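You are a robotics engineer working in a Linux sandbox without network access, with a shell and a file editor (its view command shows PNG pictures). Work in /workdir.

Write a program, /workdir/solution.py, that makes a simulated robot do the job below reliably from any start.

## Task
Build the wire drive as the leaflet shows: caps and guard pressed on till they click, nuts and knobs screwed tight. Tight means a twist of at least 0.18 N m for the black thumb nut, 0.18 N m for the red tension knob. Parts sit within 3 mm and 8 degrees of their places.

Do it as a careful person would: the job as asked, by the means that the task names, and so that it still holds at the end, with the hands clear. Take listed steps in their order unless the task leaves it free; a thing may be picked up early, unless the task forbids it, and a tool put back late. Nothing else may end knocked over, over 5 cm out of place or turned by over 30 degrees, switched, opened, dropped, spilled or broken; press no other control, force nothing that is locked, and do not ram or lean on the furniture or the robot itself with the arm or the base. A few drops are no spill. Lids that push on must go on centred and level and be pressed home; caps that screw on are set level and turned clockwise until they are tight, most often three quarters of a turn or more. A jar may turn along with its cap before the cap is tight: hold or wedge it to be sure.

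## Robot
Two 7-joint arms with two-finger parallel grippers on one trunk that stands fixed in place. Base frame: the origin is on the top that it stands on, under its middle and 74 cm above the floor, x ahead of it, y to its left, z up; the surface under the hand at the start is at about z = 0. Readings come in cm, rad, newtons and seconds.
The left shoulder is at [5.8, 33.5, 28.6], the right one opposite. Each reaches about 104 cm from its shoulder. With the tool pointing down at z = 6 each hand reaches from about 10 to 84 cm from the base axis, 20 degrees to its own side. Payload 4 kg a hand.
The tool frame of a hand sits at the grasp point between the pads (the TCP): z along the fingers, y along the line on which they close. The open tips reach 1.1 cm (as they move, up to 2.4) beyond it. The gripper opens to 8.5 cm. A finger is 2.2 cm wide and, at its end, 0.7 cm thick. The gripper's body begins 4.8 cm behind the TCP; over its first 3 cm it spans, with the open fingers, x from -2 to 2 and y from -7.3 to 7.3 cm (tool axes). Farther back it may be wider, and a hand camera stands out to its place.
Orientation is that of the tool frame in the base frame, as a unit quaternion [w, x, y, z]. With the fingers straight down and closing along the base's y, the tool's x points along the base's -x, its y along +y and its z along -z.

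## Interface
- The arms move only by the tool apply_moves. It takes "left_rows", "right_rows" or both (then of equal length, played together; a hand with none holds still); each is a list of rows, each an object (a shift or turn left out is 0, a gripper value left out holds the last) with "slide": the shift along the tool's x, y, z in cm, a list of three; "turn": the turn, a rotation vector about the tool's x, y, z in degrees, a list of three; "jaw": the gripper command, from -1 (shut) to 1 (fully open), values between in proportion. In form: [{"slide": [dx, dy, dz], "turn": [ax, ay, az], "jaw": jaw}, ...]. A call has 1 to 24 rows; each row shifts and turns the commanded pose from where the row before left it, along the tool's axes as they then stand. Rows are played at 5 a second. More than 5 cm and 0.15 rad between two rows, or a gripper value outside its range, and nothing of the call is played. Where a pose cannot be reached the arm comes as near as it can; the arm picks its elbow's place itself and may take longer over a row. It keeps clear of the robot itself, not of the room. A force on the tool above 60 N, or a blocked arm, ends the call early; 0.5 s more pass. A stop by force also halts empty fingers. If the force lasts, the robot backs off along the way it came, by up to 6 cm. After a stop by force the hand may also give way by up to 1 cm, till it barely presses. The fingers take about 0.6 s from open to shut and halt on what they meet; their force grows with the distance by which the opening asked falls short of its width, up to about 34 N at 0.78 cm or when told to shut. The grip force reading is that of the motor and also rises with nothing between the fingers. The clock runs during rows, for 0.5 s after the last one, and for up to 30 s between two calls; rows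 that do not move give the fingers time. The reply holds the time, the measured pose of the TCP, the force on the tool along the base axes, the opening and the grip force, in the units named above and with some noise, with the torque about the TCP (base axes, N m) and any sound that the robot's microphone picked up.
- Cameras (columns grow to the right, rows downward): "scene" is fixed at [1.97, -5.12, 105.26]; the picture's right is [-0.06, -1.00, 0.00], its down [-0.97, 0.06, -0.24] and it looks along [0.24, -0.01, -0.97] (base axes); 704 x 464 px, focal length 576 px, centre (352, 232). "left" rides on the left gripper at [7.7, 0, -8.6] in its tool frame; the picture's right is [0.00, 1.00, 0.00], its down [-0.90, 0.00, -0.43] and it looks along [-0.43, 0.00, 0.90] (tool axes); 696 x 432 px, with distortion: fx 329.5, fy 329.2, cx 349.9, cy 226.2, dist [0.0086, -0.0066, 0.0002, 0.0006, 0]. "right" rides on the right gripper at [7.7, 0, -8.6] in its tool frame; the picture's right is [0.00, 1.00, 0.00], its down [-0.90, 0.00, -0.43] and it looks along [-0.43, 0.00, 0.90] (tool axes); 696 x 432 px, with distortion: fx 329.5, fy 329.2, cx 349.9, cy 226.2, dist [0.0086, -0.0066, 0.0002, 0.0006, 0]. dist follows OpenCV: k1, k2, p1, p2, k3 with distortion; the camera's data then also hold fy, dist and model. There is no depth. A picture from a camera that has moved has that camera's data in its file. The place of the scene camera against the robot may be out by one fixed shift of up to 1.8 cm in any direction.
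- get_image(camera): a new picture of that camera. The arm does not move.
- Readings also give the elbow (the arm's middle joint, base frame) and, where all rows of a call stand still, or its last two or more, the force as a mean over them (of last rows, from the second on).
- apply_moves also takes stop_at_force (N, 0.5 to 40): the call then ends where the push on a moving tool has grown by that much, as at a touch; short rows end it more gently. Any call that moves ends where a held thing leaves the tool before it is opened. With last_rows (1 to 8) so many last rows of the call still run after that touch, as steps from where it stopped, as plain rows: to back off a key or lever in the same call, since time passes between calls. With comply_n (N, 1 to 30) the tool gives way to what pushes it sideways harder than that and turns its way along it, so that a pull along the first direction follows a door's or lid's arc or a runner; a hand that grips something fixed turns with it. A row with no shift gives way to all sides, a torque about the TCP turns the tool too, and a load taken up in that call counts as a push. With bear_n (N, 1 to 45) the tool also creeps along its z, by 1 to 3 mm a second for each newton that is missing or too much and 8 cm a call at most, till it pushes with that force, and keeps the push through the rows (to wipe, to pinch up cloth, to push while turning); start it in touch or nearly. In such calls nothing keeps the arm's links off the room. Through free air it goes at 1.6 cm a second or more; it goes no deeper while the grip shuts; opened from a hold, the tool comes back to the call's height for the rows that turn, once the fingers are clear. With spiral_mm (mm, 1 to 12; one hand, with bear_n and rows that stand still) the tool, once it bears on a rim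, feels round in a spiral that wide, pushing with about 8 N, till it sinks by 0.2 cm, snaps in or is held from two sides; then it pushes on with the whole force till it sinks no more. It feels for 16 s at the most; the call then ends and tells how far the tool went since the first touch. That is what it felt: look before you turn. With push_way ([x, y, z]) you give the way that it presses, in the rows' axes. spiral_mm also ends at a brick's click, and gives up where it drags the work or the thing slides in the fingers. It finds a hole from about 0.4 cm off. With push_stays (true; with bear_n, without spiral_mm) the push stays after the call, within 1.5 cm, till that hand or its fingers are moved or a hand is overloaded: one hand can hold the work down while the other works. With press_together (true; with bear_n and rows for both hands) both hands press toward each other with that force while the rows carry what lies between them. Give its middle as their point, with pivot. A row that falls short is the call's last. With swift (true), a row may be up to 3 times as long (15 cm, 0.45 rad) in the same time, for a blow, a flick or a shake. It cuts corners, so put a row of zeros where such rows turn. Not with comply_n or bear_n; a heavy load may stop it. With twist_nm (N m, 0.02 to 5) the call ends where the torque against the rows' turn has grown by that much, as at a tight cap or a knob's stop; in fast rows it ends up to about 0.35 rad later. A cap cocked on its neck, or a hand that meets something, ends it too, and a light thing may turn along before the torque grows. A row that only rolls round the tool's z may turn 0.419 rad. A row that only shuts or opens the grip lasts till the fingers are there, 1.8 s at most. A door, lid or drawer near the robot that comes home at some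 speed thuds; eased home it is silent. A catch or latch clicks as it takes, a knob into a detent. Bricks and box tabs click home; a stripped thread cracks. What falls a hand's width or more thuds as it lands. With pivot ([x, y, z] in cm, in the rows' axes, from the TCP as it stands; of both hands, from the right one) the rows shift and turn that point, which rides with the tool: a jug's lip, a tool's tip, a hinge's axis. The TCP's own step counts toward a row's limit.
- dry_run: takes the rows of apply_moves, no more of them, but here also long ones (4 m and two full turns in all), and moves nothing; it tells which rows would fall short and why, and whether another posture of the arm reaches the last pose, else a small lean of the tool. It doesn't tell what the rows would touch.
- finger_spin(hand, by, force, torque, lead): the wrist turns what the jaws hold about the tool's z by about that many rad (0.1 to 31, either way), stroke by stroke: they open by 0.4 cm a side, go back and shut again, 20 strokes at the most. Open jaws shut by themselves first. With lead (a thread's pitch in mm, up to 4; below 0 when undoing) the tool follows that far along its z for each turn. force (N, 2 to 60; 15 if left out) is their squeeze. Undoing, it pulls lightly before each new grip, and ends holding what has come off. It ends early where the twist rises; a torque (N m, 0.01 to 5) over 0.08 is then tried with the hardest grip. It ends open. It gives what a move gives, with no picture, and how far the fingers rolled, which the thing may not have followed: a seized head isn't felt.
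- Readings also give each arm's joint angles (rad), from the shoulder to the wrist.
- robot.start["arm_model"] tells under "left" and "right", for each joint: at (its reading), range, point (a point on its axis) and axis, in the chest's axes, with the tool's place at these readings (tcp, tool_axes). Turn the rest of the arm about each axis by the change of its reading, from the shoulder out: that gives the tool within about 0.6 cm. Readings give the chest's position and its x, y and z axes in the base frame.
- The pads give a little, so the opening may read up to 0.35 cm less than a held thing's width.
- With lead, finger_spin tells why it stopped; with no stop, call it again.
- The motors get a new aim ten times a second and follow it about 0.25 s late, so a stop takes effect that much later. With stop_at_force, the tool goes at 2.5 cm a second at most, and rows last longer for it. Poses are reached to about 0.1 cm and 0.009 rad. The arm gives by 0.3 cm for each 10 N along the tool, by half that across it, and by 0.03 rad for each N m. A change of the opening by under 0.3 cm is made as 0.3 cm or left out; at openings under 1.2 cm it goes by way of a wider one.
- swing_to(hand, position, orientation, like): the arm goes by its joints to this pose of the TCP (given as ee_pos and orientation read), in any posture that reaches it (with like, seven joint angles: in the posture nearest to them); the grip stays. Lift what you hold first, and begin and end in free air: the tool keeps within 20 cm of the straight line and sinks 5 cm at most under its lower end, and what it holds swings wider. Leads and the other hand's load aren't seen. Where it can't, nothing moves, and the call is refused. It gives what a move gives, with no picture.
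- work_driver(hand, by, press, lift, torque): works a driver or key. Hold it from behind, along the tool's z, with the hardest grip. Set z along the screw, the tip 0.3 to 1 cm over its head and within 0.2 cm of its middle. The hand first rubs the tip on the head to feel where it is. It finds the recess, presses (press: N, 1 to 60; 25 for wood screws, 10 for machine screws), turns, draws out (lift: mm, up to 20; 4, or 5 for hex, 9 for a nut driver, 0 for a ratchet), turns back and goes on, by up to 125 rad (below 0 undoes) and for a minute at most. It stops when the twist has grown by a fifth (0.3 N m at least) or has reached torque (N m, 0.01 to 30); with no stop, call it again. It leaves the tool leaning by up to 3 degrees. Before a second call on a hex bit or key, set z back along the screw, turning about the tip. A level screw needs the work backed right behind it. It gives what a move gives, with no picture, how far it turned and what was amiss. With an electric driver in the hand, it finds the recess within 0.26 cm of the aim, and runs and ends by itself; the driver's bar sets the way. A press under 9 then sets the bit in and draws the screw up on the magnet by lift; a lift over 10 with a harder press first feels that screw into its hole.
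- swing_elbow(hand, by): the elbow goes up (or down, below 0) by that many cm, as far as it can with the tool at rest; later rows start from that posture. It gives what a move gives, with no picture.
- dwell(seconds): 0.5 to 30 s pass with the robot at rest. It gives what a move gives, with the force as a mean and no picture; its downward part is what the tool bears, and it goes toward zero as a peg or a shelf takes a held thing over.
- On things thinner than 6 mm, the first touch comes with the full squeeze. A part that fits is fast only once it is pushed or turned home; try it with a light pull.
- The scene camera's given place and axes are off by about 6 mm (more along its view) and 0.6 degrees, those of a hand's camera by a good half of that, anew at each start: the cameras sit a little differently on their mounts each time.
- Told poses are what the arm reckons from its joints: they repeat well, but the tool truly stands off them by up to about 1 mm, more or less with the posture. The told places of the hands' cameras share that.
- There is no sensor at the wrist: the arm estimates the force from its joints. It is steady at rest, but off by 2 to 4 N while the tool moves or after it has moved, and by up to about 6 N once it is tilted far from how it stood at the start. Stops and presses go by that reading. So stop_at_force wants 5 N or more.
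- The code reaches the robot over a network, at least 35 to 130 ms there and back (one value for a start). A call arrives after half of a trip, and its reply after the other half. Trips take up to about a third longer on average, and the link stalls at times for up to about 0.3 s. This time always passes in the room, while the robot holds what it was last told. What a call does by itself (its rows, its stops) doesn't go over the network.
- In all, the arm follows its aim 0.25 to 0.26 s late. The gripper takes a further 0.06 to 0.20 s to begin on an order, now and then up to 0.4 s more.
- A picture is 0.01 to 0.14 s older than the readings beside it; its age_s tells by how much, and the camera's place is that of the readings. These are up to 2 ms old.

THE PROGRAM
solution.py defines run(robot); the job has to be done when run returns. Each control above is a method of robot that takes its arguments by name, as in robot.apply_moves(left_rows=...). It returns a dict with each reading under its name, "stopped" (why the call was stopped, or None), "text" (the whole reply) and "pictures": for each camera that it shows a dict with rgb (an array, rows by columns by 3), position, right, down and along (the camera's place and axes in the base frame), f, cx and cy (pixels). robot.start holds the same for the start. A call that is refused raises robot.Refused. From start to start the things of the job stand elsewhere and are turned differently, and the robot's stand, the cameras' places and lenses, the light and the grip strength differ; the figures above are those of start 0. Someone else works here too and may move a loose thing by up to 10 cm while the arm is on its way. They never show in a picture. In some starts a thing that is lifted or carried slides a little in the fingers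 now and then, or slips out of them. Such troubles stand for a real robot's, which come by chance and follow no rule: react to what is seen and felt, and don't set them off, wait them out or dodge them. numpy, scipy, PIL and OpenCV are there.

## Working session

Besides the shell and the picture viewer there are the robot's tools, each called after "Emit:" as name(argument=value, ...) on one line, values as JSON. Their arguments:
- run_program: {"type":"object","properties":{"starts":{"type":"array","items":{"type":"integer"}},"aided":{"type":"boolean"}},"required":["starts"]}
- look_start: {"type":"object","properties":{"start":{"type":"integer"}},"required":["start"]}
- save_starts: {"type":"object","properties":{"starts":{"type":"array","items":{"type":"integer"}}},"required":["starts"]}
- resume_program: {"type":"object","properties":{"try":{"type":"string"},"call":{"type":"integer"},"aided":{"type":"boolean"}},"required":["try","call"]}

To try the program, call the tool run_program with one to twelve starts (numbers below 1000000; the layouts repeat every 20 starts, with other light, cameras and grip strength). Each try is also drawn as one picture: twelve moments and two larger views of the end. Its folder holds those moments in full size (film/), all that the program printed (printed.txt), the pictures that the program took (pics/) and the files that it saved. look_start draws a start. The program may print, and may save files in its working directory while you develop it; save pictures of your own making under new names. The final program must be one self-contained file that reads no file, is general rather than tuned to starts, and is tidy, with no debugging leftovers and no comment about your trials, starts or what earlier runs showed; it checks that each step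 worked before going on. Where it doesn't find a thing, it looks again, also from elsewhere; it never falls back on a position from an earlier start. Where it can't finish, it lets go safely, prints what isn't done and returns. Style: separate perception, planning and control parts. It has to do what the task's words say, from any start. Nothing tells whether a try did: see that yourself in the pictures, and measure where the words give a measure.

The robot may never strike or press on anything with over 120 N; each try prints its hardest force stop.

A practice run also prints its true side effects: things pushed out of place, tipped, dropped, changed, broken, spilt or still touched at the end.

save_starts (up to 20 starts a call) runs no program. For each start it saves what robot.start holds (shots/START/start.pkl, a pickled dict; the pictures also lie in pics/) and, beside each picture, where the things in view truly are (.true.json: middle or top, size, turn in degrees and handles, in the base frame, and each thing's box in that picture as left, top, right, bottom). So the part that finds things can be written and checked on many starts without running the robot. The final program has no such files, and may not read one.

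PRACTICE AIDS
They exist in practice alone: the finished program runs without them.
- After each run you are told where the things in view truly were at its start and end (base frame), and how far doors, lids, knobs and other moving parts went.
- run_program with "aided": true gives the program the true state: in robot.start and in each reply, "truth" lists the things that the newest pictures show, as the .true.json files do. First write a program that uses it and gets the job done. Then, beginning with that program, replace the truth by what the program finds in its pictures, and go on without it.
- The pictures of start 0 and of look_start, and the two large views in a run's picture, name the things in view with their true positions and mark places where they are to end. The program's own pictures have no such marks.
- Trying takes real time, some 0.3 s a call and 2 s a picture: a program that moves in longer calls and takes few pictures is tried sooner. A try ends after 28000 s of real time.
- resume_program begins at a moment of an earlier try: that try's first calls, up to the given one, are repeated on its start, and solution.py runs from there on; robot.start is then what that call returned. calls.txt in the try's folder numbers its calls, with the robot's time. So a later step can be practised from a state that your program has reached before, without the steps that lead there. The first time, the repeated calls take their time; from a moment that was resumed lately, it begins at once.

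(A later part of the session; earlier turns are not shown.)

```bash
cd /workdir; cat src/00_head.py src/10_geometry.py src/20_product.py src/25_gripper.py
```

```text
"""Builds the four-roll wire drive with two arms.

Lengths are in cm and angles in rad. A pose is a 4 x 4 matrix. The file has
five parts: geometry, product (what the leaflet shows), perception, planning
and control.
"""
from collections import Counter
from dataclasses import dataclass, replace
from functools import cached_property, lru_cache
from itertools import chain, product

import cv2
import numpy as np
from scipy.spatial.transform import Rotation


# ----------------------------------------------------------------------------
# Geometry
# ----------------------------------------------------------------------------

UP = np.array([0.0, 0.0, 1.0])


def rotation(vector):
    return cv2.Rodrigues(np.asarray(vector, float).reshape(3))[0]


def rotation_vector(matrix):
    return Rotation.from_matrix(matrix).as_rotvec()


def pose(position=(0, 0, 0), axes=None):
    result = np.eye(4)
    result[:3, 3] = position
    if axes is not None:
        result[:3, :3] = axes
    return result


def upright(x, y, z=0.0, yaw=0.0):
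    return pose((x, y, z), rotation((0, 0, yaw)))


def inverse(T):
    return pose(-T[:3, :3].T @ T[:3, 3], T[:3, :3].T)


def carry(T, points):
    return np.asarray(points, float) @ T[:3, :3].T + T[:3, 3]


def raised(T, height):
    return pose(UP * height) @ T


def nudged(T, step):
    """The pose after a shift and a turn, both given in its own axes."""
    return T @ pose(step[:3], rotation(step[3:]))


def between(start, goal, share):
    turn = rotation_vector(start[:3, :3].T @ goal[:3, :3])
    return pose(start[:3, 3] + share * (goal - start)[:3, 3], start[:3, :3] @ rotation(share * turn))


def yaw_of(T):
    return np.arctan2(T[1, 0], T[0, 0])


def tilt_of(T):
    return np.arccos(np.clip(T[2, 2], -1, 1))


def wrapped(angle, period=2 * np.pi):
    return (angle + period / 2) % period - period / 2


def length(vector):
    return float(np.linalg.norm(vector))


def unit(vectors):
    return vectors / (np.linalg.norm(vectors, axis=-1, keepdims=True) + 1e-12)


def evenly(low, high, spacing):
    return np.linspace(low, high, int(np.ceil((high - low) / spacing)) + 1)


def line_samples(a, b, spacing):
    """Points along a line, clear of its ends, with its direction."""
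    a, b = np.asarray(a, float), np.asarray(b, float)
    count = max(1, int(length(b - a) / spacing))
    share = (np.arange(count) + 1.0) / (count + 1)
    return a + share[:, None] * (b - a), np.tile(unit(b - a), (count, 1))


def circle_samples(radius, z, x, y, spacing):
    count = max(12, int(2 * np.pi * radius / spacing))
    angle = 2 * np.pi * (np.arange(count) + 0.5) / count
    c, s = np.cos(angle), np.sin(angle)
    return (np.stack([x + radius * c, y + radius * s, 0 * c + z], 1),
            np.stack([-s, c, 0 * c], 1))


def slab_span(start, way, low, high):
    way = np.where(np.abs(way) < 1e-9, 1e-9, way)
    a, b = (low - start) / way, (high - start) / way
    return np.minimum(a, b), np.maximum(a, b)


@dataclass
class Ring:
    """A circle that shows on a level face."""
    radius: float
    z: float
    x: float = 0.0
    y: float = 0.0
    paint: str = ""

    def hull(self):
        return circle_samples(self.radius, self.z, self.x, self.y, 0.4)[0]

    def edges(self, eye, spacing):
        return [circle_samples(self.radius, self.z, self.x, self.y, spacing)]


@dataclass
class Outline:
    """A polygon that shows on a level face; shade is +1 if light, -1 if dark."""
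    corners: list
    z: float
    shade: int = 0

    def edges(self, eye, spacing):
        points = [(x, y, self.z) for x, y in self.corners]
        return [line_samples(a, b, spacing)
                for a, b in zip(points, points[1:] + points[:1])]


@dataclass
class Cylinder:
    """An upright cylinder; shows names those of its edges that stand out."""
    radius: float
    low: float
    high: float
    x: float = 0.0
    y: float = 0.0
    shows: str = "top sides foot"
    paint: str = ""

    def hull(self):
        return np.concatenate([circle_samples(self.radius, z, self.x, self.y, 0.4)[0]
                               for z in (self.low, self.high)])

    def edges(self, eye, spacing):
        found = [circle_samples(self.radius, z, self.x, self.y, spacing)
                 for name, z in (("top", self.high), ("foot", self.low))
                 if name in self.shows]
        dx, dy = eye[0] - self.x, eye[1] - self.y
        if "sides" in self.shows and np.hypot(dx, dy) > 2 * self.radius:
            half = np.arccos(self.radius / np.hypot(dx, dy))
            for angle in np.arctan2(dy, dx) + np.array([half, -half]):
                x = self.x + self.radius * np.cos(angle)
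                y = self.y + self.radius * np.sin(angle)
                found.append(line_samples((x, y, self.low), (x, y, self.high), spacing))
        return found

    def surface(self, spacing):
        rings = [(self.radius, z) for z in evenly(self.low, self.high, spacing)]
        rings += [(radius, z) for radius in evenly(0, self.radius, spacing)[:-1]
                  for z in (self.low, self.high)]
        return np.concatenate([circle_samples(*ring, self.x, self.y, spacing)[0] for ring in rings])

    def hides(self, points, eye, margin):
        way = eye - points
        start = points[:, :2] - (self.x, self.y)
        a = (way[:, :2] ** 2).sum(1) + 1e-9
        b = (start * way[:, :2]).sum(1)
        root = b * b - a * ((start ** 2).sum(1) - (self.radius + margin) ** 2)
        half = np.sqrt(np.maximum(root, 0))
        near, far = slab_span(points[:, 2], way[:, 2], self.low - margin, self.high + margin)
        near, far = np.maximum(near, (-b - half) / a), np.minimum(far, (half - b) / a)
        return (root > 0) & (far > np.maximum(near, 0))

    def distance(self, points):
        radial = np.hypot(points[:, 0] - self.x, points[:, 1] - self.y) - self.radius
        axial = np.maximum(self.low - points[:, 2], points[:, 2] - self.high)
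        return np.where((radial > 0) & (axial > 0), np.hypot(radial, axial), np.maximum(radial, axial))


@dataclass
class Box:
    half_x: float
    half_y: float
    low: float
    high: float
    x: float = 0.0
    y: float = 0.0
    shows: str = "top sides foot"
    paint: str = ""

    def hull(self):
        return np.array([(x, y, z) for z in (self.low, self.high)
                         for x, y in rectangle(self.half_x, self.half_y, self.x, self.y)])

    def edges(self, eye, spacing):
        corners = rectangle(self.half_x, self.half_y, self.x, self.y)
        found = []
        for name, z in (("top", self.high), ("foot", self.low)):
            if name in self.shows:
                found += Outline(corners, z).edges(eye, spacing)
        if "sides" in self.shows:
            found += [line_samples((x, y, self.low), (x, y, self.high), spacing)
                      for x, y in corners]
        return found

    def bounds(self, margin=0.0):
        return (np.array([self.x - self.half_x, self.y - self.half_y, self.low]) - margin,
                np.array([self.x + self.half_x, self.y + self.half_y, self.high]) + margin)

    def surface(self, spacing):
        low, high = self.bounds()
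        grid = np.stack(np.meshgrid(*map(evenly, low, high, [spacing] * 3)), -1).reshape(-1, 3)
        return grid[self.distance(grid) > -1e-6]

    def hides(self, points, eye, margin):
        near, far = slab_span(points, eye - points, *self.bounds(margin))
        return far.min(1) > np.maximum(near.max(1), 0)

    def distance(self, points):
        low, high = self.bounds()
        outside = np.maximum(low - points, points - high)
        return np.where(outside.max(1) > 0,
                        np.linalg.norm(np.maximum(outside, 0), axis=1), outside.max(1))


def rectangle(half_x, half_y, x=0.0, y=0.0):
    return [(x - half_x, y - half_y), (x + half_x, y - half_y),
            (x + half_x, y + half_y), (x - half_x, y + half_y)]


def solids(shape):
    return [piece for piece in shape if isinstance(piece, (Cylinder, Box))]


def hidden(points, eye, bodies, margin):
    """Which points the bodies, pairs of shape and pose, hide from the eye."""
    result = np.zeros(len(points), bool)
    for shape, T in bodies:
        back = inverse(T)
        local, local_eye = carry(back, points), carry(back, eye)
        for piece in solids(shape):
            result |= piece.hides(local, local_eye, margin)
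    return result


def distance_to(points, bodies):
    """Each point's distance from the nearest of the bodies."""
    result = np.full(len(points), 99.0)
    for shape, T in bodies:
        local = carry(inverse(T), points)
        for piece in solids(shape):
            result = np.minimum(result, piece.distance(local))
    return result


# ----------------------------------------------------------------------------
# Product: the housing and the parts, as the leaflet shows them
# ----------------------------------------------------------------------------
# The housing's frame lies in the middle of its top plate, x along the arrow
# and y toward the motor. A part's frame lies in the middle of its underside.

PLATE_HEIGHT = 4.4
WIRE_Y, AXLE_Y, ARM_Y, SHAFT_Y = 1.275, -0.6, 3.155, -2.03
SOCKET_X, AXLE_X, PIVOT_X, STUD_X = 7.5, 3.6, 0.9, 6.3

PLATE = Outline(rectangle(9.3, 5.4), 0)
SOCKETS = [Outline(rectangle(0.84, 0.84, k * SOCKET_X, WIRE_Y), 0, -1) for k in (-1, 0, 1)]
ARROW = Outline([(-2.266, -4.85), (0.987, -4.85), (0.987, -5.284), (2.46, -4.714),
                 (0.987, -4.144), (0.987, -4.578), (-2.266, -4.578)], 0, 1)
PINS = [Cylinder(0.5, 0, 1.85, 0, SHAFT_Y, "sides")] + [
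    pin for k in (-1, 1) for pin in (
        Cylinder(0.5, 0, 2.3, k * AXLE_X, AXLE_Y, "sides"),
        Cylinder(0.3, 2.3, 3.3, k * AXLE_X, AXLE_Y, "sides"),
        Cylinder(0.3, 0, 1.95, k * PIVOT_X, ARM_Y, "sides"),
        Cylinder(0.3, 0, 2.05, k * STUD_X, ARM_Y, "sides"))]
CASE = [Box(9.3, 5.4, -PLATE_HEIGHT, 0, shows=""),
        Box(2.1, 5.2, -PLATE_HEIGHT, -0.1, 0, 10.5, shows="")]
HOUSING = [PLATE, ARROW] + SOCKETS + PINS + CASE

# The leaflet leans on a wedge. Its frame lies in the middle of its lower edge, x up its face.
LEAFLET_LEAN = np.radians(60)
LEAFLET = [Outline(rectangle(14.85, 21, 14.85), 0)] + [
    Box(4.95, 21, -0.58 * (34.65 - x), 0, x, shows="") for x in (4.95, 14.85, 24.75)]


@dataclass
class Hold:
    """A stretch of a part's axis where the jaws take it; across is the way flat faces look."""
    width: float
    low: float
    high: float
    across: tuple = ()


@dataclass(eq=False)
class Kind:
    """A kind of part.

    It looks the same after a turn by period (0 if round). falls lists the
    other ways in which it can rest, as the angle of its axis from the vertical
    and the side toward which it leans, in degrees.
    """
    name: str
    shape: list
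    paint: str
    holds: list
    period: float = 0.0
    falls: tuple = ()
    fastening: str = "loose"

    @cached_property
    def solids(self):
        return [(piece, piece.hull()) for piece in solids(self.shape)]

    @cached_property
    def rings(self):
        return [(piece, piece.hull()) for piece in self.shape
                if isinstance(piece, Ring) and piece.paint]

    @cached_property
    def hull(self):
        return np.concatenate([points for _, points in self.solids])

    @cached_property
    def core(self):
        """Points well inside the part, toward the top of each of its solids."""
        return np.concatenate([0.6 * points + 0.4 * points[points[:, 2] == piece.high].mean(0)
                               for piece, points in self.solids])

    @cached_property
    def height(self):
        return self.hull[:, 2].max()

    @cached_property
    def middle(self):
        return UP * self.height / 2

    def resting(self, x, y, axes):
        """The pose with these axes, on the bench, with the middle over x and y."""
        offset = axes @ self.middle
        return pose((x - offset[0], y - offset[1], -(self.hull @ axes[2]).min()), axes)


def guide(colour):
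    shape = [Box(0.8, 0.8, 0, 2.7, shows="sides foot", paint=colour),
             Box(0.8, 0.8, 2.7, 4.0, shows="top sides", paint=colour)]
    shape += [Box(0.35, 0.2, 2.58, 2.98, x, 0, "", "brass") for x in (-1.15, 1.15)]
    return Kind(f"{colour} wire guide", shape, colour,
                [Hold(1.6, 1.5, 4.0, (0, 1, 0)), Hold(1.6, 3.05, 4.0, (1, 0, 0))],
                np.pi, ((90, 90), (76, 0), (180, 0)))


def gear(size, radius):
    shape = [Cylinder(radius, 0, 1.12, shows="top sides", paint="brass"),
             Ring(1.03, 1.16), Ring(0.54, 1.16, paint="hole")]
    return Kind(f"{size} gear", shape, "brass", [Hold(2 * radius, 0, 1.15)])


def cap(name, paint, radius, rim, top_radius, top):
    shape = [Cylinder(radius, 0, rim, paint=paint),
             Cylinder(top_radius, rim, top, shows="top", paint=paint), Ring(0.5, 0)]
    return Kind(name, shape, paint, [Hold(2 * radius, 0, rim)], falls=((90, 0), (180, 0)),
                fastening="click")


BLUE_GUIDE, WHITE_GUIDE, GREEN_GUIDE = guide("blue"), guide("white"), guide("green")
SMALL_GEAR, LARGE_GEAR = gear("small", 1.6), gear("large", 2.2)
PRESSURE_ARM = Kind(
    "pressure arm",
    [Box(3.5, 0.9, 0, 1.15, paint="steel"), Cylinder(0.5, 1.15, 3.05, shows="sides", paint="steel"),
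     Ring(0.35, 1.15, -2.7, 0, "hole"), Ring(0.35, 1.15, 2.7, 0, "hole")],
    "steel", [Hold(1.0, 1.3, 3.0)], np.pi, ((90, 90), (115, 90)))
FEED_ROLL = Kind(
    "grooved feed roll", [Cylinder(1.85, 0, 1.15, paint="black"), Ring(0.55, 1.15, paint="hole")],
    "black", [Hold(3.7, 0, 1.15)])
PRESSURE_ROLL = Kind(
    "pressure roll",
    [Cylinder(1.83, 0, 1.12, shows="top sides", paint="steel"), Ring(1.39, 1.12, paint="seal"),
     Ring(0.86, 1.12, paint="steel"), Ring(0.56, 1.12, paint="hole")],
    "seal", [Hold(3.7, 0, 1.15)])
GUARD = cap("gear guard", "yellow", 1.5, 1.07, 1.2, 1.38)
AXLE_CAP = cap("axle cap", "orange", 0.85, 1.03, 0.7, 1.2)
THUMB_NUT = Kind(
    "black thumb nut",
    [Cylinder(0.75, 0, 1.58, paint="brass"), Cylinder(1.26, 1.58, 3.0, paint="black"),
     Ring(0.4, 3.0, paint="brass")],
    "black", [Hold(2.5, 1.58, 3.0)], falls=((72, 0), (180, 0)), fastening="screw")
KNOB = Kind(
    "red tension knob",
    [Cylinder(0.7, 0, 1.16, paint="brass"), Cylinder(0.7, 1.16, 2.79, shows="sides", paint="red"),
     Cylinder(1.27, 2.79, 4.18, paint="red"), Ring(0.4, 4.18, paint="brass")],
    "red", [Hold(2.5, 2.79, 4.18)], falls=((79, 0), (180, 0)), fastening="screw")


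@dataclass(eq=False)
class Seat:
    """A part's place on the housing, and how the fingers get there between its neighbours.

    Heights are those of the part's underside over the plate: z when it is home,
    entry where it first meets its pin or socket, and lowest where the fingers
    bring it before it sinks, is pressed or is screwed the rest of the way. The
    jaws close along the angle closing from the arrow, in degrees, with the
    fingertips the height tips above the underside.
    """
    kind: Kind
    x: float
    y: float
    z: float
    entry: float
    lowest: float
    closing: float
    tips: float

    @property
    def drops(self):
        """Whether the part is let go before it rests on anything."""
        return self.kind in (FEED_ROLL, PRESSURE_ROLL, GUARD)

    def pose_on(self, housing, z=None):
        return housing @ upright(self.x, self.y, self.z if z is None else z)

    def body_on(self, housing):
        return self.kind.shape, self.pose_on(housing)


def pair(kind, x, y, z, entry, lowest, closing, tips):
    return [Seat(kind, k * x, y, z, entry, lowest, k * closing, tips) for k in (-1, 1)]


SEATS = (
    [Seat(kind, k * SOCKET_X, WIRE_Y, -0.8, 0, -0.8, 90, 3.0)
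     for k, kind in ((-1, BLUE_GUIDE), (0, WHITE_GUIDE), (1, GREEN_GUIDE))]
    + [Seat(SMALL_GEAR, 0, SHAFT_Y, 0, 1.9, 0, 0, 0.4)]
    + pair(LARGE_GEAR, AXLE_X, AXLE_Y, 0, 3.3, 0, 90, 0.4)
    + pair(PRESSURE_ARM, AXLE_X, ARM_Y, 0, 2.05, 0, 90, 1.5)
    + pair(FEED_ROLL, AXLE_X, AXLE_Y, 1.16, 3.3, 1.9, 40, 0.55)
    + pair(PRESSURE_ROLL, AXLE_X, ARM_Y, 1.15, 3.1, 1.95, 20, 0.55)
    + [Seat(GUARD, 0, SHAFT_Y, 1.24, 1.9, 1.67, 0, 0.7)]
    + pair(AXLE_CAP, AXLE_X, ARM_Y, 2.46, 3.1, 2.59, 0, 0.3)
    + pair(THUMB_NUT, AXLE_X, AXLE_Y, 2.38, 3.3, 3.02, 0, 1.8)
    + pair(KNOB, STUD_X, ARM_Y, 1.18, 2.05, 1.77, -80, 3.0))

def tip_reach(opening):
    """How far the fingertips stand beyond the TCP at this opening."""
    return np.sqrt(5.67 ** 2 - (opening / 2 - 0.55) ** 2) - 3.22


def gripper_shape(opening):
    """The fingers, palm, camera and wrist in the tool's frame."""
    tip, half = tip_reach(opening), opening / 2
    shape = [Box(2.0, 7.0, -9.5, -4.8), Cylinder(4.0, -15, -9.5), Cylinder(5.0, -35, -15)]
    for k in (-1, 1):
        shape += [Box(1.1, 0.33, tip - 3.75, tip, 0, k * (half + 0.33)),
                  Box(0.75, 0.16, tip - 3.75, tip - 0.4, 0, k * (half + 0.82)),
                  Box(0.75, 0.16, tip - 3.75, tip - 0.9, 0, k * (half + 1.14)),
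                  Box(1.4, 1.6, tip - 5.5, tip - 3.7, 0, k * (half + 1.6)),
                  Box(1.9, 2.4, -4.8, tip - 5.3, 0, k * (half + 2.4))]
    return shape


CAMERA_BODY = Box(2.8, 2.2, -12.5, -7.8, 7.8, 0)



def robot_feet(start):
    """The columns on which the arms stand and the pole between them, as bodies."""
    chest = np.array(start["chest position"])
    columns = [chest + model["point"][0] for model in
               (start["arm_model"]["left"], start["arm_model"]["right"])]
    pole = [Cylinder(4.7, 0, 8), Box(9, 2.7, 8, 10.5, -1.8), Cylinder(2.0, 10, 110)]
    return ([([Cylinder(4.7, 0, 34)], upright(x, y)) for x, y, _ in columns]
            + [(pole, upright(*chest[:2]))])
```

```bash
cd /workdir; cat src/70_build.py
```

```text
ATTEMPTS = 5            # for each part
HOVER = 4.1             # a part's height over the plate while the hand takes aim
UNSEEN_SLIDE = 0.45     # how far a part may have slid in the fingers since the last look
HEIGHT_DOUBT = 0.4      # how far off one view may put the height of a part on its seat
TIGHT_TORQUE = 0.3      # N m, well over the twist that counts as tight
SURVEY = [(26, 30, 0), (50, 22, 0), (44, 46, 0)]    # x, y toward the hand's own side, heading
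SECOND_SURVEY = [(32, 50, -80), (58, 40, 30), (50, 20, 70), (30, 20, -30), (44, 46, 0)]


class Builder:
    """Does the job step by step."""

    def __init__(self, robot):
        self.link = Link(robot)
        self.hands = [Hand(self.link, name) for name in ("left", "right")]
        self.arms = [hand.arm for hand in self.hands]
        self.hand = self.hands[0]
        self.bench = Bench(robot.start)
        self.grip = None
        self.failed = []

    def build(self):
        self.get_bearings()
        for seat in SEATS:
            self.install(seat)

    # Getting about

    def go(self, goal, opening=None):
        hand = self.hand
        hand.move(*transit(self.bench, hand.arm, hand.aim, goal, opening or hand.opening, hand.load),
                  opening=opening)

    def park(self):
        parking = tool_pose((44, 46 * self.hand.arm.side, 34), 0)
        if length((self.hand.aim - parking)[:3, 3]) > 1:
            self.go(parking)

    def use(self, arm):
        """Makes this arm the working one, once the other is out of its way."""
        if self.hand.arm is not arm:
            self.park()
            self.hand = next(hand for hand in self.hands if hand.arm is arm)

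    def look(self):
        view = self.hand.look()
        self.bench.revise([view], self.hand.load)
        return view

    # Finding things

    def survey(self, places):
        """Each hand's views of its half of the bench."""
        views = [[], []]
        for x, y, heading in places:
            move_together(self.hands, [
                tool_pose((x, y * hand.arm.side, 34), np.radians(heading) * hand.arm.side)
                for hand in self.hands])
            for hand, own in zip(self.hands, views):
                own.append(hand.look())
        return views

    def circle(self, point, heights=(17, 26, 17)):
        """The working hand's views of a point from three sides."""
        arm, views = self.hand.arm, []
        for roll, height in zip((80, 0, -80), heights):
            self.go(viewpoint(arm, point, height, arm.side * np.radians(roll)))
            views.append(self.hand.look())
        return views

    def get_bearings(self):
        """Finds the housing, corrects the cameras' mounts on it, and finds the parts."""
        views = [[], []]
        for places in (SURVEY, SECOND_SURVEY):
            views = [old + new for old, new in zip(views, self.survey(places))]
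            housing, agreed = locate_housing(views[0] + views[1])
            if agreed < 0.7:
                continue
            for hand, own in zip(self.hands, views):
                self.use(hand.arm)
                own += self.circle(housing[:3, 3])
            if calibration := calibrate(views, housing):
                break
            self.park()
        else:
            raise Trouble("the housing was not found")
        self.bench.housing, (self.hands[0].mount, self.hands[1].mount) = calibration
        self.bench.chart(views[0] + views[1])

    def reconsider(self, part):
        """Forgets a doubtful sighting and looks at its place from all round."""
        self.use(arms_for(self.arms, part.middle)[0])
        views = self.circle(part.middle)
        self.bench.loose.remove(part)
        self.bench.revise(views)

    def search(self, kind):
        """Looks from other places, and if need be starts afresh, until a part of this kind shows."""
        for places, afresh in ((SURVEY, False), (SECOND_SURVEY, False), (SURVEY, True)):
            if any(part.kind is kind for part in self.bench.loose):
                return
            self.park()
            if afresh:
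                self.bench.loose = []
            self.bench.revise(sum(self.survey(places), []))
        if not any(part.kind is kind for part in self.bench.loose):
            raise Trouble("the part was not found")

    # Handling a part

    def approach(self, part, grip):
        """Looks at a part from close by; returns the grip as corrected, or None if it is void."""
        self.use(grip.arm)
        self.go(lookout(grip.tool), grip.opening)
        view = self.look()
        if part not in self.bench.loose:
            return None
        seen = examine(part, view, self.bench.bodies(without=part))
        if seen.score < 0.45:
            self.reconsider(part)
            return None
        self.bench.loose.remove(part)
        self.bench.loose.append(replace(seen, score=1.0))
        if not seen.rests_like(part):
            return None
        return replace(grip, tool=seen.pose @ inverse(grip.part) @ grip.tool, part=seen.pose)

    def pick(self, kind, grip):
        hand = self.hand
        self.bench.loose = [part for part in self.bench.loose if part.pose is not grip.part]
        if hand.creep(grip.tool, 8, 0.5) and not hand.is_at(grip.tool):
            raise Trouble("the fingers met something on their way down")
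        hand.shut()
        if not -0.35 < hand.opening - grip.width < 0.15:
            hand.let_go(1.0)
            raise Trouble("the fingers did not close on the part")
        held = inverse(hand.pose) @ grip.part
        held[1, 3] -= carry(held, kind.middle)[1]
        hand.load = Sighting(kind, held)

    def check_load(self, view):
        seen = refine_held(self.hand.load, view, self.hand.pose)
        if seen.score < 0.45:
            raise Trouble("the part is not in the fingers as it was taken")
        self.hand.load = seen

    def put_down(self, target):
        """Sets the part in the fingers down on the bench."""
        hand, kind = self.hand, self.hand.load.kind
        place = target @ inverse(hand.load.pose)
        depth = min(0.3, bench_gap(place, hand.opening) - 0.05)
        hand.creep(raised(place, -depth), 5, 0.15)
        x, y, _ = carry(hand.pose @ hand.load.pose, kind.middle)
        hand.let_go(1.5)
        self.bench.loose.append(Sighting(kind, kind.resting(x, y, target[:3, :3])))
        hand.move(lookout(hand.aim))

    def shift(self, grip):
        """Carries the part in the fingers to the grip's target on the bench."""
        self.go(raised(grip.target @ inverse(self.hand.load.pose), 5))
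        self.check_load(self.look())
        if gap(grip.place, grip.width + 2, [part.body for part in self.bench.loose]) < 0.3:
            raise Trouble("the spot for the part is no longer free")
        self.hand.move(raised(grip.target @ inverse(self.hand.load.pose), 1))
        self.put_down(grip.target)

    def fetch(self, seat):
        """Takes a part for the seat, after standing it up or moving it into the open if need be."""
        for _ in range(6):
            self.search(seat.kind)
            option = next_grip(self.bench, self.arms, seat, self.failed)
            if not option:
                self.failed = []
                self.reconsider(min((part for part in self.bench.loose if part.kind is seat.kind),
                                    key=lambda part: part.score))
                raise Trouble("there is no way to take the part")
            part, grip, direct = option
            self.failed.append(grip)
            self.grip = self.approach(part, grip)
            if self.grip:
                self.pick(seat.kind, self.grip)
                self.failed.pop()
                if direct:
                    return
                self.shift(self.grip)
        raise Trouble("the part could not be taken")

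    # Working on the housing

    def sight_housing(self, view, other):
        """Corrects the housing's pose by a view in which this other body hides some of it."""
        bench = self.bench
        near, wide = (find_housing(view, bench.housing, bench.fitted, [other], limit)
                      for limit in (0.2, 1.2))
        housing, agreed = wide if wide[1] > near[1] + 0.08 else near
        if agreed > 0.57:
            bench.housing = housing
            return
        housing, agreed = locate_housing(self.circle(bench.housing[:3, 3], (26, 30, 26)), bench.fitted)
        if agreed > 0.6:
            bench.housing = upright(*housing[:2, 3], PLATE_HEIGHT, yaw_of(housing))
        raise Trouble("the housing was not where it had been")

    def depth_left(self, seat):
        """How much lower the fingers can bring the part."""
        tool = inverse(self.bench.housing) @ self.hand.pose
        if seat.drops:
            return tool[2, 3] - tip_reach(self.hand.opening) - seat.tips - seat.lowest
        return (tool @ self.hand.load.pose)[2, 3] - seat.lowest

    def lower(self, seat):
        """Lowers the part, feeling for its hole where it is blocked; tells whether it got down."""
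        hand = self.hand
        slack = 0.2 if seat.drops else min(UNSEEN_SLIDE, (seat.entry - seat.lowest) / 2)
        for _ in range(4):
            start = self.depth_left(seat)
            hand.creep(raised(hand.aim, -start - (0 if seat.drops else 0.35)), 6, 0.2)
            blocked = self.depth_left(seat) > max(slack, start - 0.55)
            if blocked and hand.feel_for_hole() and not seat.drops:
                slack = UNSEEN_SLIDE
            if self.depth_left(seat) < slack:
                return True
        return False

    def insert(self, seat):
        """Brings the part in the fingers down onto its pin or into its socket."""
        hand, bench = self.hand, self.bench
        turn = turn_on_seat(seat, bench.housing, hand.arm, hand.load)

        def tool_at(z):
            return seat.pose_on(bench.housing, z) @ turn @ inverse(hand.load.pose)

        self.go(tool_at(HOVER))
        view = hand.look()
        self.check_load(view)
        self.sight_housing(view, (seat.kind.shape, hand.pose @ hand.load.pose))
        hand.move(tool_at(seat.entry + 0.35))
        if not self.lower(seat):
            if hand.creep(raised(hand.aim, HOVER - seat.lowest - self.depth_left(seat)), 12):
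                hand.let_go(0.5)
            raise Trouble("the part does not go onto its seat")

    def step_back(self):
        self.hand.move(raised(self.hand.aim, 5))

    def press(self, seat):
        """Presses a cap or the guard with the shut fingers until it clicks."""
        hand, clicks = self.hand, self.link.clicks
        top = seat.pose_on(self.bench.housing, seat.z + seat.kind.height)[:3, 3]
        tool = pose(top + UP * tip_reach(0), hand.aim[:3, :3])
        hand.shut()
        for force in (22, 30, 38):
            hand.move(raised(tool, 0.9))
            hand.creep(raised(tool, -0.06 * force), force, 0.15)
            if self.link.clicks > clicks:
                hand.move(raised(tool, 5), opening=4.0)
                return
        raise Trouble("the part did not click")

    def screw(self):
        if not any(self.hand.spin(TIGHT_TORQUE) for _ in range(6)):
            raise Trouble("the part does not get tight")

    def sight_seat(self, seat):
        """The seat's part as the working hand sees it, and its height over the plate."""
        view = self.hand.look()
        self.sight_housing(view, seat.body_on(self.bench.housing))
        seen = find_on_seat(seat, view, self.bench.housing, self.bench.fitted_bodies())
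        return seen, (inverse(self.bench.housing) @ seen.pose)[2, 3]

    def confirm(self, seat, z):
        """Checks that the part sits level on its seat at about this height."""
        seen, height = self.sight_seat(seat)
        if seen.score < 0.5 or height > z + HEIGHT_DOUBT or tilt_of(seen.pose) > 0.1:
            raise Trouble("the part is not on its seat as it should be")

    def fasten(self, seat):
        if seat.kind.fastening == "screw":
            self.screw()
        elif self.hand.load:
            self.hand.let_go(0.5)
        self.step_back()
        if seat.kind.fastening == "click":
            self.confirm(seat, seat.lowest)
            self.press(seat)
        self.confirm(seat, seat.z)

    # Putting things right

    def put_back(self):
        self.go(raised(self.grip.tool, 1))
        self.put_down(self.grip.part)

    def return_to_seat(self, seat):
        """Tells whether the part is on its seat, and if so brings the hand back to fasten it."""
        tool = tool_on_seat(seat, self.bench.housing, self.hand.arm)
        self.go(raised(tool, 5), seat.kind.holds[0].width + 0.8)
        seen, height = self.sight_seat(seat)
        if seen.score < 0.57:
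            return False
        if height > (seat.z if seat.kind.fastening == "loose" else seat.lowest) + HEIGHT_DOUBT:
            self.bench.loose.append(seen)
            return False
        if seat.kind.fastening == "screw":
            tool = tool_on_seat(seat, self.bench.housing, self.hand.arm)
            self.hand.creep(raised(tool, min(height - seat.lowest, 0)))
        return True

    def recover(self, seat):
        """Empties the hand and finds out where the seat's part is; tells whether it is on its seat."""
        hand = self.hand
        if hand.load:
            self.put_back()
            return False
        place = hand.pose[:3, 3]
        if place[2] < 16:
            hand.move(lookout(hand.aim))
        if seat.kind in self.bench.missing():
            self.bench.revise(self.circle(place, (22, 26, 22)))
        return seat.kind in self.bench.missing() and self.return_to_seat(seat)

    def install(self, seat):
        """Fits the seat's part, starting again after any trouble."""
        for attempt in range(ATTEMPTS):
            try:
                if not (attempt and self.recover(seat)):
                    self.fetch(seat)
                    self.insert(seat)
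                self.fasten(seat)
                self.bench.fitted.append(seat)
                return
            except Trouble as trouble:
                print(f"{seat.kind.name}: {trouble}")
        raise Trouble(f"the {seat.kind.name} could not be fitted")

    def withdraw(self):
        """Sets down whatever is in the fingers and takes the hands clear."""
        try:
            if self.hand.load:
                self.put_back()
            self.park()
        except Trouble as trouble:
            print(f"withdrawing: {trouble}")


def run(robot):
    builder = Builder(robot)
    try:
        builder.build()
    except Exception as trouble:
        left = [seat.kind.name for seat in SEATS if seat not in builder.bench.fitted]
        print(f"Not finished, because {trouble}. Still to fit: {', '.join(left)}.")
    else:
        print("The wire drive is built.")
    builder.withdraw()
```

```bash
cd /workdir; cat src/45_bench.py src/50_reach.py src/55_grips.py src/60_hand.py
```

```text
class Bench:
    """What is known to be on the bench."""

    def __init__(self, start):
        self.fixtures = robot_feet(start)
        self.map = BenchMap([])
        self.housing = None
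        self.fitted = []
        self.loose = []

    def fitted_bodies(self):
        return [seat.body_on(self.housing) for seat in self.fitted]

    def fixed_bodies(self):
        return self.fixtures + [(PINS + CASE, self.housing)] + self.fitted_bodies()

    def bodies(self, without=None):
        return self.fixed_bodies() + [part.body for part in self.loose if part is not without]

    def skyline(self):
        """The height of the tallest thing that a carried part has to clear."""
        tops = [seat.z + seat.kind.height for seat in self.fitted]
        return PLATE_HEIGHT + max(tops + [pin.high for pin in PINS])

    def unfitted(self, held=None):
        """How many parts of each kind have to be somewhere on the bench."""
        return (Counter(seat.kind for seat in SEATS if seat not in self.fitted)
                - Counter([held.kind] if held else []))

    def missing(self, held=None):
        return self.unfitted(held) - Counter(part.kind for part in self.loose)

    def chart(self, views):
        """Finds the bare bench, the leaflet and the parts."""
        self.map = BenchMap(views)
        if (guess := self.map.leaflet()) is not None:
            seen_at, _ = fit_edges(views, LEAFLET, guess, (1, 1, FIXED, FIXED, FIXED, 0.03),
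                                   reaches=(12, 8, 5, 3), spacing=1.0)
            self.fixtures.append((LEAFLET, seen_at))
        self.revise(views)

    def revise(self, views, held=None):
        """Forgets the parts that have gone from their places and looks for those that are missing."""
        self.loose = [part for part in self.loose if not any(
            has_gone(part, view, self.bodies(without=part)) for view in views)]
        if not self.missing(held):
            return
        wanted = self.unfitted(held)
        rivals = self.loose + find_parts(views, self.bodies(), list(wanted))
        self.loose = []
        for found in sorted(rivals, key=lambda found: -found.score):
            if wanted[found.kind] and all(length(found.middle - part.middle) > 1.6 for part in self.loose):
                self.loose.append(found)
                wanted[found.kind] -= 1

# ----------------------------------------------------------------------------
# Planning
# ----------------------------------------------------------------------------

WRIST = 30.95                   # from the TCP back to the wrist's middle
REACH = (26.5, 71.0)            # usable distances from shoulder to wrist
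ROLL_LIMIT = np.radians(130)    # usable roll either side of the arm's plane


def tool_axes(heading, lean=0.0, bank=0.0):
    """Fingers down, with the camera toward heading; a lean raises the camera."""
    level = rotation((0, 0, heading)) @ np.diag([1.0, -1.0, -1.0])
    return level @ rotation((0, lean, 0)) @ rotation((bank, 0, 0))


def tool_pose(position, heading, lean=0.0):
    return pose(position, tool_axes(heading, lean))


def heading_of(T):
    return np.arctan2(T[0, 1], -T[1, 1])


class Arm:
    """What one arm can reach, and the ways along which it gets there."""

    def __init__(self, name, start):
        model = start["arm_model"][name]
        self.name = name
        self.side = 1 if name == "left" else -1
        self.shoulder = np.array(start["chest position"]) + model["point"][0]
        self.shoulder[2] = start["chest position"][2] + model["point"][1][2]

    def to_wrist(self, T):
        return T[:3, 3] - WRIST * T[:3, 2] - self.shoulder

    def bearing(self, T):
        way = self.to_wrist(T)
        return np.arctan2(way[1], way[0])

    def roll(self, T):
        return wrapped(heading_of(T) - self.bearing(T))

    def reaches(self, T):
        return (REACH[0] <= length(self.to_wrist(T)) <= REACH[1]
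                and abs(self.roll(T)) <= ROLL_LIMIT)

    def route(self, start, goal, last_joint, step=4.0, turn=0.13):
        """Poses from start to goal that keep off the arm's inner limit and its wrist's stop."""
        roll = -self.side * last_joint
        roll += wrapped(self.roll(start) - roll)
        spin = wrapped(heading_of(goal) - heading_of(start))
        if abs(spin) > 0.5:
            swept = self.roll(goal) - roll + wrapped(self.bearing(goal) - self.bearing(start))
            spin = swept + wrapped(spin - swept)
        lean = rotation_vector(start[:3, :3].T @ rotation((0, 0, -spin)) @ goal[:3, :3])
        shift = goal[:3, 3] - start[:3, 3]
        count = int(np.ceil(max(length(shift) / step, np.hypot(spin, length(lean)) / turn, 1)))
        poses = []
        for share in np.arange(1, count) / count:
            T = pose(start[:3, 3] + share * shift,
                     rotation((0, 0, share * spin)) @ start[:3, :3] @ rotation(share * lean))
            way = self.to_wrist(T)
            needed = np.sqrt(max(REACH[0] ** 2 - way[2] ** 2, 0)) - length(way[:2])
            T[:2, 3] += max(needed, 0) * unit(way[:2])
            poses.append(T)
        return poses + [goal]


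LEAST_GAP = 0.12    # between a finger and anything that it is not to touch
HEADROOM = 1.3      # over the skyline, between places


@lru_cache(maxsize=None)
def gripper_probes(opening):
    """Points on the gripper, each with the room that it wants beyond the least gap."""
    points, room = [], []
    for piece in gripper_shape(opening) + [CAMERA_BODY]:
        behind = tip_reach(opening) - piece.high
        spacing, extra = (0.22, 0.0) if behind < 1 else (0.6, 0.2) if behind < 6 else (1.6, 0.7)
        points.append(piece.surface(spacing))
        room.append(np.full(len(points[-1]), extra))
    return np.concatenate(points), np.concatenate(room)


def bench_gap(tool, opening):
    points, room = gripper_probes(round(opening, 1))
    return float((points @ tool[2, :3] + tool[2, 3] - room).min())


def gap(tool, opening, bodies):
    """How far the gripper keeps from the bodies, up to 1 cm."""
    points, room = gripper_probes(round(opening, 1))
    points = carry(tool, points)
    least = 1.0
    for shape, T in bodies:
        local = carry(inverse(T), points)
        for piece in solids(shape):
            near = (local[:, 2] > piece.low - 1.7) & (local[:, 2] < piece.high + 1.7)
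            least = (piece.distance(local[near]) - room[near]).min(initial=least)
    return float(least)


@dataclass
class Grip:
    """A way to take a part: the tool's pose on it and, to shift it, the pose in which it is let go."""
    arm: Arm
    width: float
    opening: float
    tool: np.ndarray
    part: np.ndarray
    target: np.ndarray = None

    @property
    def place(self):
        return self.target @ inverse(self.part) @ self.tool

    def resembles(self, other):
        step = inverse(self.tool) @ other.tool
        return (self.arm is other.arm and length(step[:3, 3]) < 1.5
                and length(rotation_vector(step[:3, :3])) < 0.3)


def lookout(tool):
    """The pose from which the hand sees what it is about to take."""
    return raised(tool @ pose((0, 0, -6.5)), 5 * np.hypot(*tool[:2, 2]))


def overhead(tool):
    return raised(tool, max(16 - tool[2, 3], 0))


def transit(bench, arm, start, goal, opening, load=None):
    """Goals that lead from start to goal over everything, and no higher than that takes."""
    def lifted(tool, level):
        lowest = bench_gap(tool, opening)
        if load:
            lowest = min(lowest, carry(tool @ load.pose, load.kind.hull)[:, 2].min())
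        return raised(tool, max(level - lowest, 0))

    for level in bench.skyline() + HEADROOM + np.array([0, 4, 8, 14]):
        ends = [lifted(start, level), lifted(goal, level)]
        way = arm.route(*ends, -arm.side * arm.roll(start))
        if all(gap(T, opening, bench.fixtures) > 0.3 for T in way[:-1]):
            break
    return ends + [goal]


def viewpoint(arm, point, height, roll):
    """A pose within reach from which the hand's camera looks down on a point."""
    heading = arm.bearing(tool_pose(point, 0)) + roll
    tool = tool_pose(carry(upright(*point[:2], height, heading), (-2, 0, 0)), heading)
    way = arm.to_wrist(tool)
    near, far = (np.sqrt(max(limit ** 2 - way[2] ** 2, 0)) for limit in REACH)
    tool[:2, 3] += (np.clip(length(way[:2]), max(near, 20), far) - length(way[:2])) * unit(way[:2])
    return tool


def roomy_opening(tool, width, bodies):
    """The opening with which the fingers best fit around a part, and the gap that is left."""
    for spare, wanted in ((1.6, 0.6), (1.0, 0.3), (0.6, 0.0)):
        left = gap(tool, width + spare, bodies)
        if left >= wanted:
            break
    return width + spare, left + spare / 2


def can_work_at(arm, tool):
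    return all(arm.reaches(T) for T in (tool, lookout(tool), overhead(tool)))


def way_is_clear(tool, opening, bodies):
    start = lookout(tool)
    way = [pose(tool[:3, 3] + share * (start - tool)[:3, 3], tool[:3, :3]) for share in (0.3, 0.6, 1)]
    return all(gap(T, opening, bodies) >= LEAST_GAP for T in way + [overhead(start), overhead(tool)])


def arms_for(arms, point):
    """The arms that may take a thing at this point, the nearer one first."""
    return sorted((arm for arm in arms if arm.side * point[1] > -12),
                  key=lambda arm: -arm.side * point[1])


def tool_on_seat(seat, housing, arm):
    """The tool's pose when it has brought the seat's part as low as it can."""
    tips = seat.pose_on(housing, seat.lowest + seat.tips)[:3, 3]
    heading = yaw_of(housing) + np.radians(seat.closing)
    return min((tool_pose(tips + UP * tip_reach(seat.kind.holds[0].width), heading + turn)
                for turn in (np.pi / 2, -np.pi / 2)), key=lambda tool: abs(arm.roll(tool)))


def turn_on_seat(seat, housing, arm, load):
    """The turn about its axis with which the part in the fingers goes onto its seat."""
    yaw = yaw_of(inverse(housing) @ tool_on_seat(seat, housing, arm) @ load.pose)
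    return upright(0, 0, 0, yaw - (wrapped(yaw, seat.kind.period) if seat.kind.period else 0))


def fitting_grips(bench, arms, part, seat):
    """Grips from straight above with which a standing part can go onto its seat, best first."""
    if tilt_of(part.pose) > 0.1:
        return
    hold, bodies = part.kind.holds[0], bench.bodies(without=part)
    position = part.pose[:3, 3] + UP * (seat.tips + tip_reach(hold.width))
    across = yaw_of(part.pose) + np.radians(seat.closing) + np.pi / 2
    turns = np.arange(0, 2 * np.pi - 0.01, part.kind.period or np.pi / 12)
    choices = []
    for arm, turn in product(arms_for(arms, position), turns):
        tool = tool_pose(position, across + turn)
        if can_work_at(arm, tool):
            opening, room = roomy_opening(tool, hold.width, bodies)
            if room - (opening - hold.width) / 2 >= LEAST_GAP:
                cost = 0.3 * abs(arm.roll(tool)) - room - 0.03 * arm.side * position[1]
                choices.append((cost, Grip(arm, hold.width, opening, tool, part.pose)))
    for _, grip in sorted(choices, key=lambda choice: choice[0]):
        if way_is_clear(grip.tool, grip.opening, bodies):
            yield grip


def contact_length(tool, hold, part):
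    """How much of a hold's stretch lies between the pads."""
    heights = np.linspace(hold.low, hold.high, 30)
    x, _, z = carry(inverse(tool) @ part.pose, heights[:, None] * UP).T
    depth = tip_reach(hold.width) - z
    return (hold.high - hold.low) * np.mean((np.abs(x) < 1.0) & (depth > 0.05) & (depth < 3.5))


def headings_for(part, hold):
    """The headings at which the jaws close level and square on a hold."""
    axis = part.pose[:3, 2]
    if hold.across:
        way = part.pose[:3, :3] @ hold.across
        return np.arctan2(way[1], way[0]) + np.array([1, -1]) * np.pi / 2 if abs(way[2]) < 0.15 else []
    if abs(axis[2]) > 0.95:
        return np.arange(24) * np.pi / 12
    return np.arctan2(axis[1], axis[0]) + np.array([0, np.pi])


def tools_on(part, hold, axes):
    """Tool poses with these axes whose pads lie on a hold, the firmest first."""
    middle = carry(part.pose, UP * max((hold.low + hold.high) / 2, hold.high - 0.7))
    tools = [(pose(middle - axes @ (aside, 0, tip_reach(hold.width) - depth), axes), aside)
             for depth in (-0.1, 0.05, 0.25, 0.45, 0.7) for aside in (0, 0.35, -0.35, 0.65, -0.65)]
    rated = [(contact_length(tool, hold, part), aside, tool) for tool, aside in tools]
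    rated.sort(key=lambda item: 0.4 * abs(item[1]) - min(item[0], 1.2))
    return [tool for contact, _, tool in rated if contact >= 0.45]


def free_spots(bench, arm, part):
    """Places on bare bench where an arm can put a part down and take it again, nearest first."""
    points = bench.map.points.reshape(-1, 3)
    wide = cv2.erode(np.uint8(bench.map.bare), np.ones((7, 7))).reshape(-1) > 0
    span = np.linalg.norm(points[:, :2] - arm.shoulder[:2], axis=1)
    points = points[wide & (span > 33) & (span < 52) & (points[:, 0] > 18)
                    & (arm.side * points[:, 1] > 5) & (np.abs(points[:, 1]) < 52)
                    & (points[:, 0] % 3 == 0) & (points[:, 1] % 3 == 0)]
    room = np.minimum(distance_to(points + UP, bench.bodies(without=part)), 7)
    cost = np.linalg.norm(points - part.middle, axis=1) - 6 * room
    return [points[k] for k in np.argsort(cost) if room[k] > 4.5][:8]


def shifting_moves(arms, part):
    """Ways to hold a part, and the turn about the closing line that rights it, best first."""
    moves = []
    for arm, hold in product(arms_for(arms, part.middle), part.kind.holds):
        for heading in headings_for(part, hold):
            tipped = np.arctan2(part.pose[:3, 2] @ rotation((0, 0, heading))[:, 0], part.pose[2, 2])
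            turns = [tipped] if abs(tipped) < 2.2 else [k * (abs(tipped) - np.pi / 2) for k in (1, -1)]
            penalties = {0.0: 3 if abs(tipped) > 0.1 else 0, **dict.fromkeys(turns, 0)}
            for (turn, penalty), lean in product(penalties.items(), np.radians(np.arange(-45, 56, 5))):
                if -0.9 < lean + turn < 1.15:
                    cost = max(abs(lean - 0.1), abs(lean + turn - 0.1)) - 0.01 * arm.side * part.middle[1]
                    moves.append((cost + penalty, arm, hold, tool_axes(heading, lean), lean + turn))
    return [move[1:] for move in sorted(moves, key=lambda move: move[0])]


def grip_with(arm, part, hold, axes, rest, bodies):
    """The firmest grip with these tool axes that can put the part down with the axes rest."""
    for tool in tools_on(part, hold, axes):
        grip = Grip(arm, hold.width, hold.width, tool, part.pose, part.kind.resting(0, 0, rest))
        if (min(bench_gap(T, hold.width) for T in (tool, grip.place)) >= LEAST_GAP
                and gap(tool, hold.width + 0.5, [part.body]) >= 0.1):
            grip.opening, room = roomy_opening(tool, hold.width, bodies)
            usable = room >= 0.5 and can_work_at(arm, tool) and way_is_clear(tool, grip.opening, bodies)
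            return grip if usable else None
    return None


def bound_for(grip, kind, spots, bodies):
    """The grip with its target at the first of the spots where the hand has room."""
    for (x, y, _), roll in product(spots, np.radians([90, -90, 60, -60, 30, -30, 0])):
        outward = np.arctan2(y - grip.arm.shoulder[1], x - grip.arm.shoulder[0])
        axes = rotation((0, 0, outward + roll)) @ grip.target[:3, :3]
        bound = replace(grip, target=kind.resting(x, y, axes))
        if (can_work_at(grip.arm, bound.place) and gap(bound.place, grip.width + 2, bodies) > 0.8
                and way_is_clear(bound.place, grip.width + 2, bodies)):
            return bound
    return None


def shifting_grips(bench, arms, part):
    """Grips that bring a part to a free spot, standing or at least nearer to standing."""
    bodies = bench.bodies(without=part)
    spots = {arm: free_spots(bench, arm, part) for arm in arms}
    for arm, hold, axes, last_lean in shifting_moves(arms, part):
        if can_work_at(arm, pose(part.middle + 2 * UP, axes)):
            rest = tool_axes(0, last_lean) @ axes.T @ part.pose[:3, :3]
            grip = grip_with(arm, part, hold, axes, rest, bodies)
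            if grip and (grip := bound_for(grip, part.kind, spots[arm], bodies)):
                yield grip


def next_grip(bench, arms, seat, failed):
    """A part for the seat, a grip on it, and whether that grip leads straight to the seat."""
    parts = [part for part in bench.loose if part.kind is seat.kind]
    options = chain(
        ((part, grip, True) for part in parts for grip in fitting_grips(bench, arms, part, seat)),
        ((part, grip, False) for part in parts for grip in shifting_grips(bench, arms, part)))
    return next((option for option in options if not any(map(option[1].resembles, failed))), None)


# ----------------------------------------------------------------------------
# Control
# ----------------------------------------------------------------------------

FULL_OPENING = 8.53


class Trouble(Exception):
    """A step did not work."""


class Slip(Trouble):
    """A part left the fingers."""


class Link:
    """Calls the robot, keeps its latest readings and counts the clicks that it hears."""

    def __init__(self, robot):
        self.robot = robot
        self.readings = robot.start
        self.clicks = 0

    def call(self, name, **arguments):
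        try:
            self.readings = getattr(self.robot, name)(**arguments)
        except self.robot.Refused as refusal:
            raise Trouble(f"{name} was refused: {refusal}") from refusal
        sounds = self.readings["text"].partition("heard:")[2].partition("\n")[0]
        self.clicks += "snap" in sounds or "click" in sounds
        return self.readings

    def picture(self, camera):
        return self.robot.get_image(camera=camera)["pictures"][camera]


class Hand:
    """Moves one arm and its gripper.

    aim is the pose last commanded, and load the part in the fingers, with its
    pose in the tool's frame.
    """

    def __init__(self, link, name):
        self.link = link
        self.name = name
        self.arm = Arm(name, link.robot.start)
        self.aim = self.pose
        self.mount = np.zeros(6)
        self.load = None

    def reading(self, name):
        return self.link.readings[f"{self.name}_{name}"]

    @property
    def pose(self):
        w, x, y, z = self.reading("orientation")
        return pose(self.reading("ee_pos"), Rotation.from_quat([x, y, z, w]).as_matrix())

    @property
    def opening(self):
        return self.reading("gripper_width")

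    def rows_through(self, poses):
        rows = []
        for T in poses:
            step = inverse(self.aim) @ T
            turn = rotation_vector(step[:3, :3])
            count = int(np.ceil(max(length(step[:3, 3]) / 4.9, length(turn) / 0.148, 1)))
            for k in range(count):
                slide = rotation(-turn * k / count) @ step[:3, 3] / count
                rows.append({"slide": slide.tolist(), "turn": np.degrees(turn / count).tolist()})
            self.aim = T
        return rows

    def play(self, rows, **options):
        """Plays rows; returns why they were stopped, or None."""
        for first in range(0, len(rows), 24):
            stop = self.link.call("apply_moves", **{f"{self.name}_rows": rows[first:first + 24]},
                                  **options)["stopped"]
            if self.load and self.opening < 0.5:
                self.load, self.aim = None, self.pose
                raise Slip("the part slipped out of the fingers")
            if stop:
                self.aim = self.pose
                return stop
        return None

    def route(self, goals):
        poses = [self.aim]
        last_joint = self.reading("joint angles")[6]
        for goal in goals:
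            leg = self.arm.route(poses[-1], goal, last_joint, 2.5 if self.load else 4.0)
            for before, after in zip(poses[-1:] + leg, leg):
                last_joint -= self.arm.side * wrapped(self.arm.roll(after) - self.arm.roll(before))
            poses += leg
        return poses[1:]

    def is_at(self, T):
        miss = inverse(T) @ self.pose
        return length(miss[:3, 3]) < 0.3 and length(rotation_vector(miss[:3, :3])) < 0.03

    def move(self, *goals, opening=None):
        """Moves through free air by way of the goals."""
        for legs in (goals, goals[-1:]):
            rows = self.rows_through(self.route(legs))
            if opening is not None:
                rows[0]["jaw"] = jaw_for(opening)
            stop = self.play(rows)
            if not stop and self.is_at(self.aim):
                self.aim = between(self.aim, self.pose, 0.5)
                return
            self.aim = self.pose
            if stop:
                break
        raise Trouble(f"the {self.name} hand did not arrive ({stop or 'out of reach'})")

    def creep(self, goal, force=6.0, step=0.25):
        """Goes straight to the goal unless it touches something; tells whether it did."""
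        count = int(np.ceil(max(length((goal - self.aim)[:3, 3]) / step, 1)))
        way = [between(self.aim, goal, (k + 1) / count) for k in range(count)]
        return self.play(self.rows_through(way), stop_at_force=force) is not None

    def feel_for_hole(self):
        """Feels round in a spiral; tells whether the part sank or was caught at the sides."""
        start = self.pose
        stop = self.play([{}] * 3, bear_n=6, spiral_mm=3)
        self.aim = self.pose
        return bool(stop) or length((self.pose - start)[:2, 3]) < 0.15

    def shut(self):
        self.play([{"jaw": -1.0}])

    def let_go(self, spare):
        """Opens the fingers by this much."""
        self.load = None
        self.play([{"jaw": jaw_for(self.opening + spare)}])

    def spin(self, torque):
        """Screws on what is between the fingers for a while; tells whether the torque was reached."""
        self.load = None
        stop = self.link.call("finger_spin", hand=self.name, by=20, force=15, torque=torque,
                              lead=1.0)["stopped"]
        self.aim = self.pose
        if stop and "torque asked for" not in stop:
            raise Trouble(f"screwing was stopped ({stop})")
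        return bool(stop)

    def look(self):
        return View(self.link.picture(self.name), self.mount,
                    [(gripper_shape(self.opening), self.pose)])


def jaw_for(opening):
    return float(np.clip(2 * opening / FULL_OPENING - 1, -1, 1))


def move_together(hands, goals):
    """Moves both hands at once, each on its own side."""
    plans = [hand.rows_through(hand.route([goal])) for hand, goal in zip(hands, goals)]
    count = max(len(rows) for rows in plans)
    plans = [rows + [{}] * (count - len(rows)) for rows in plans]
    for first in range(0, count, 24):
        rows = {f"{hand.name}_rows": plan[first:first + 24] for hand, plan in zip(hands, plans)}
        if hands[0].link.call("apply_moves", **rows)["stopped"]:
            break
    for hand, goal in zip(hands, goals):
        if not hand.is_at(goal):
            hand.aim = hand.pose
            hand.move(goal)
```

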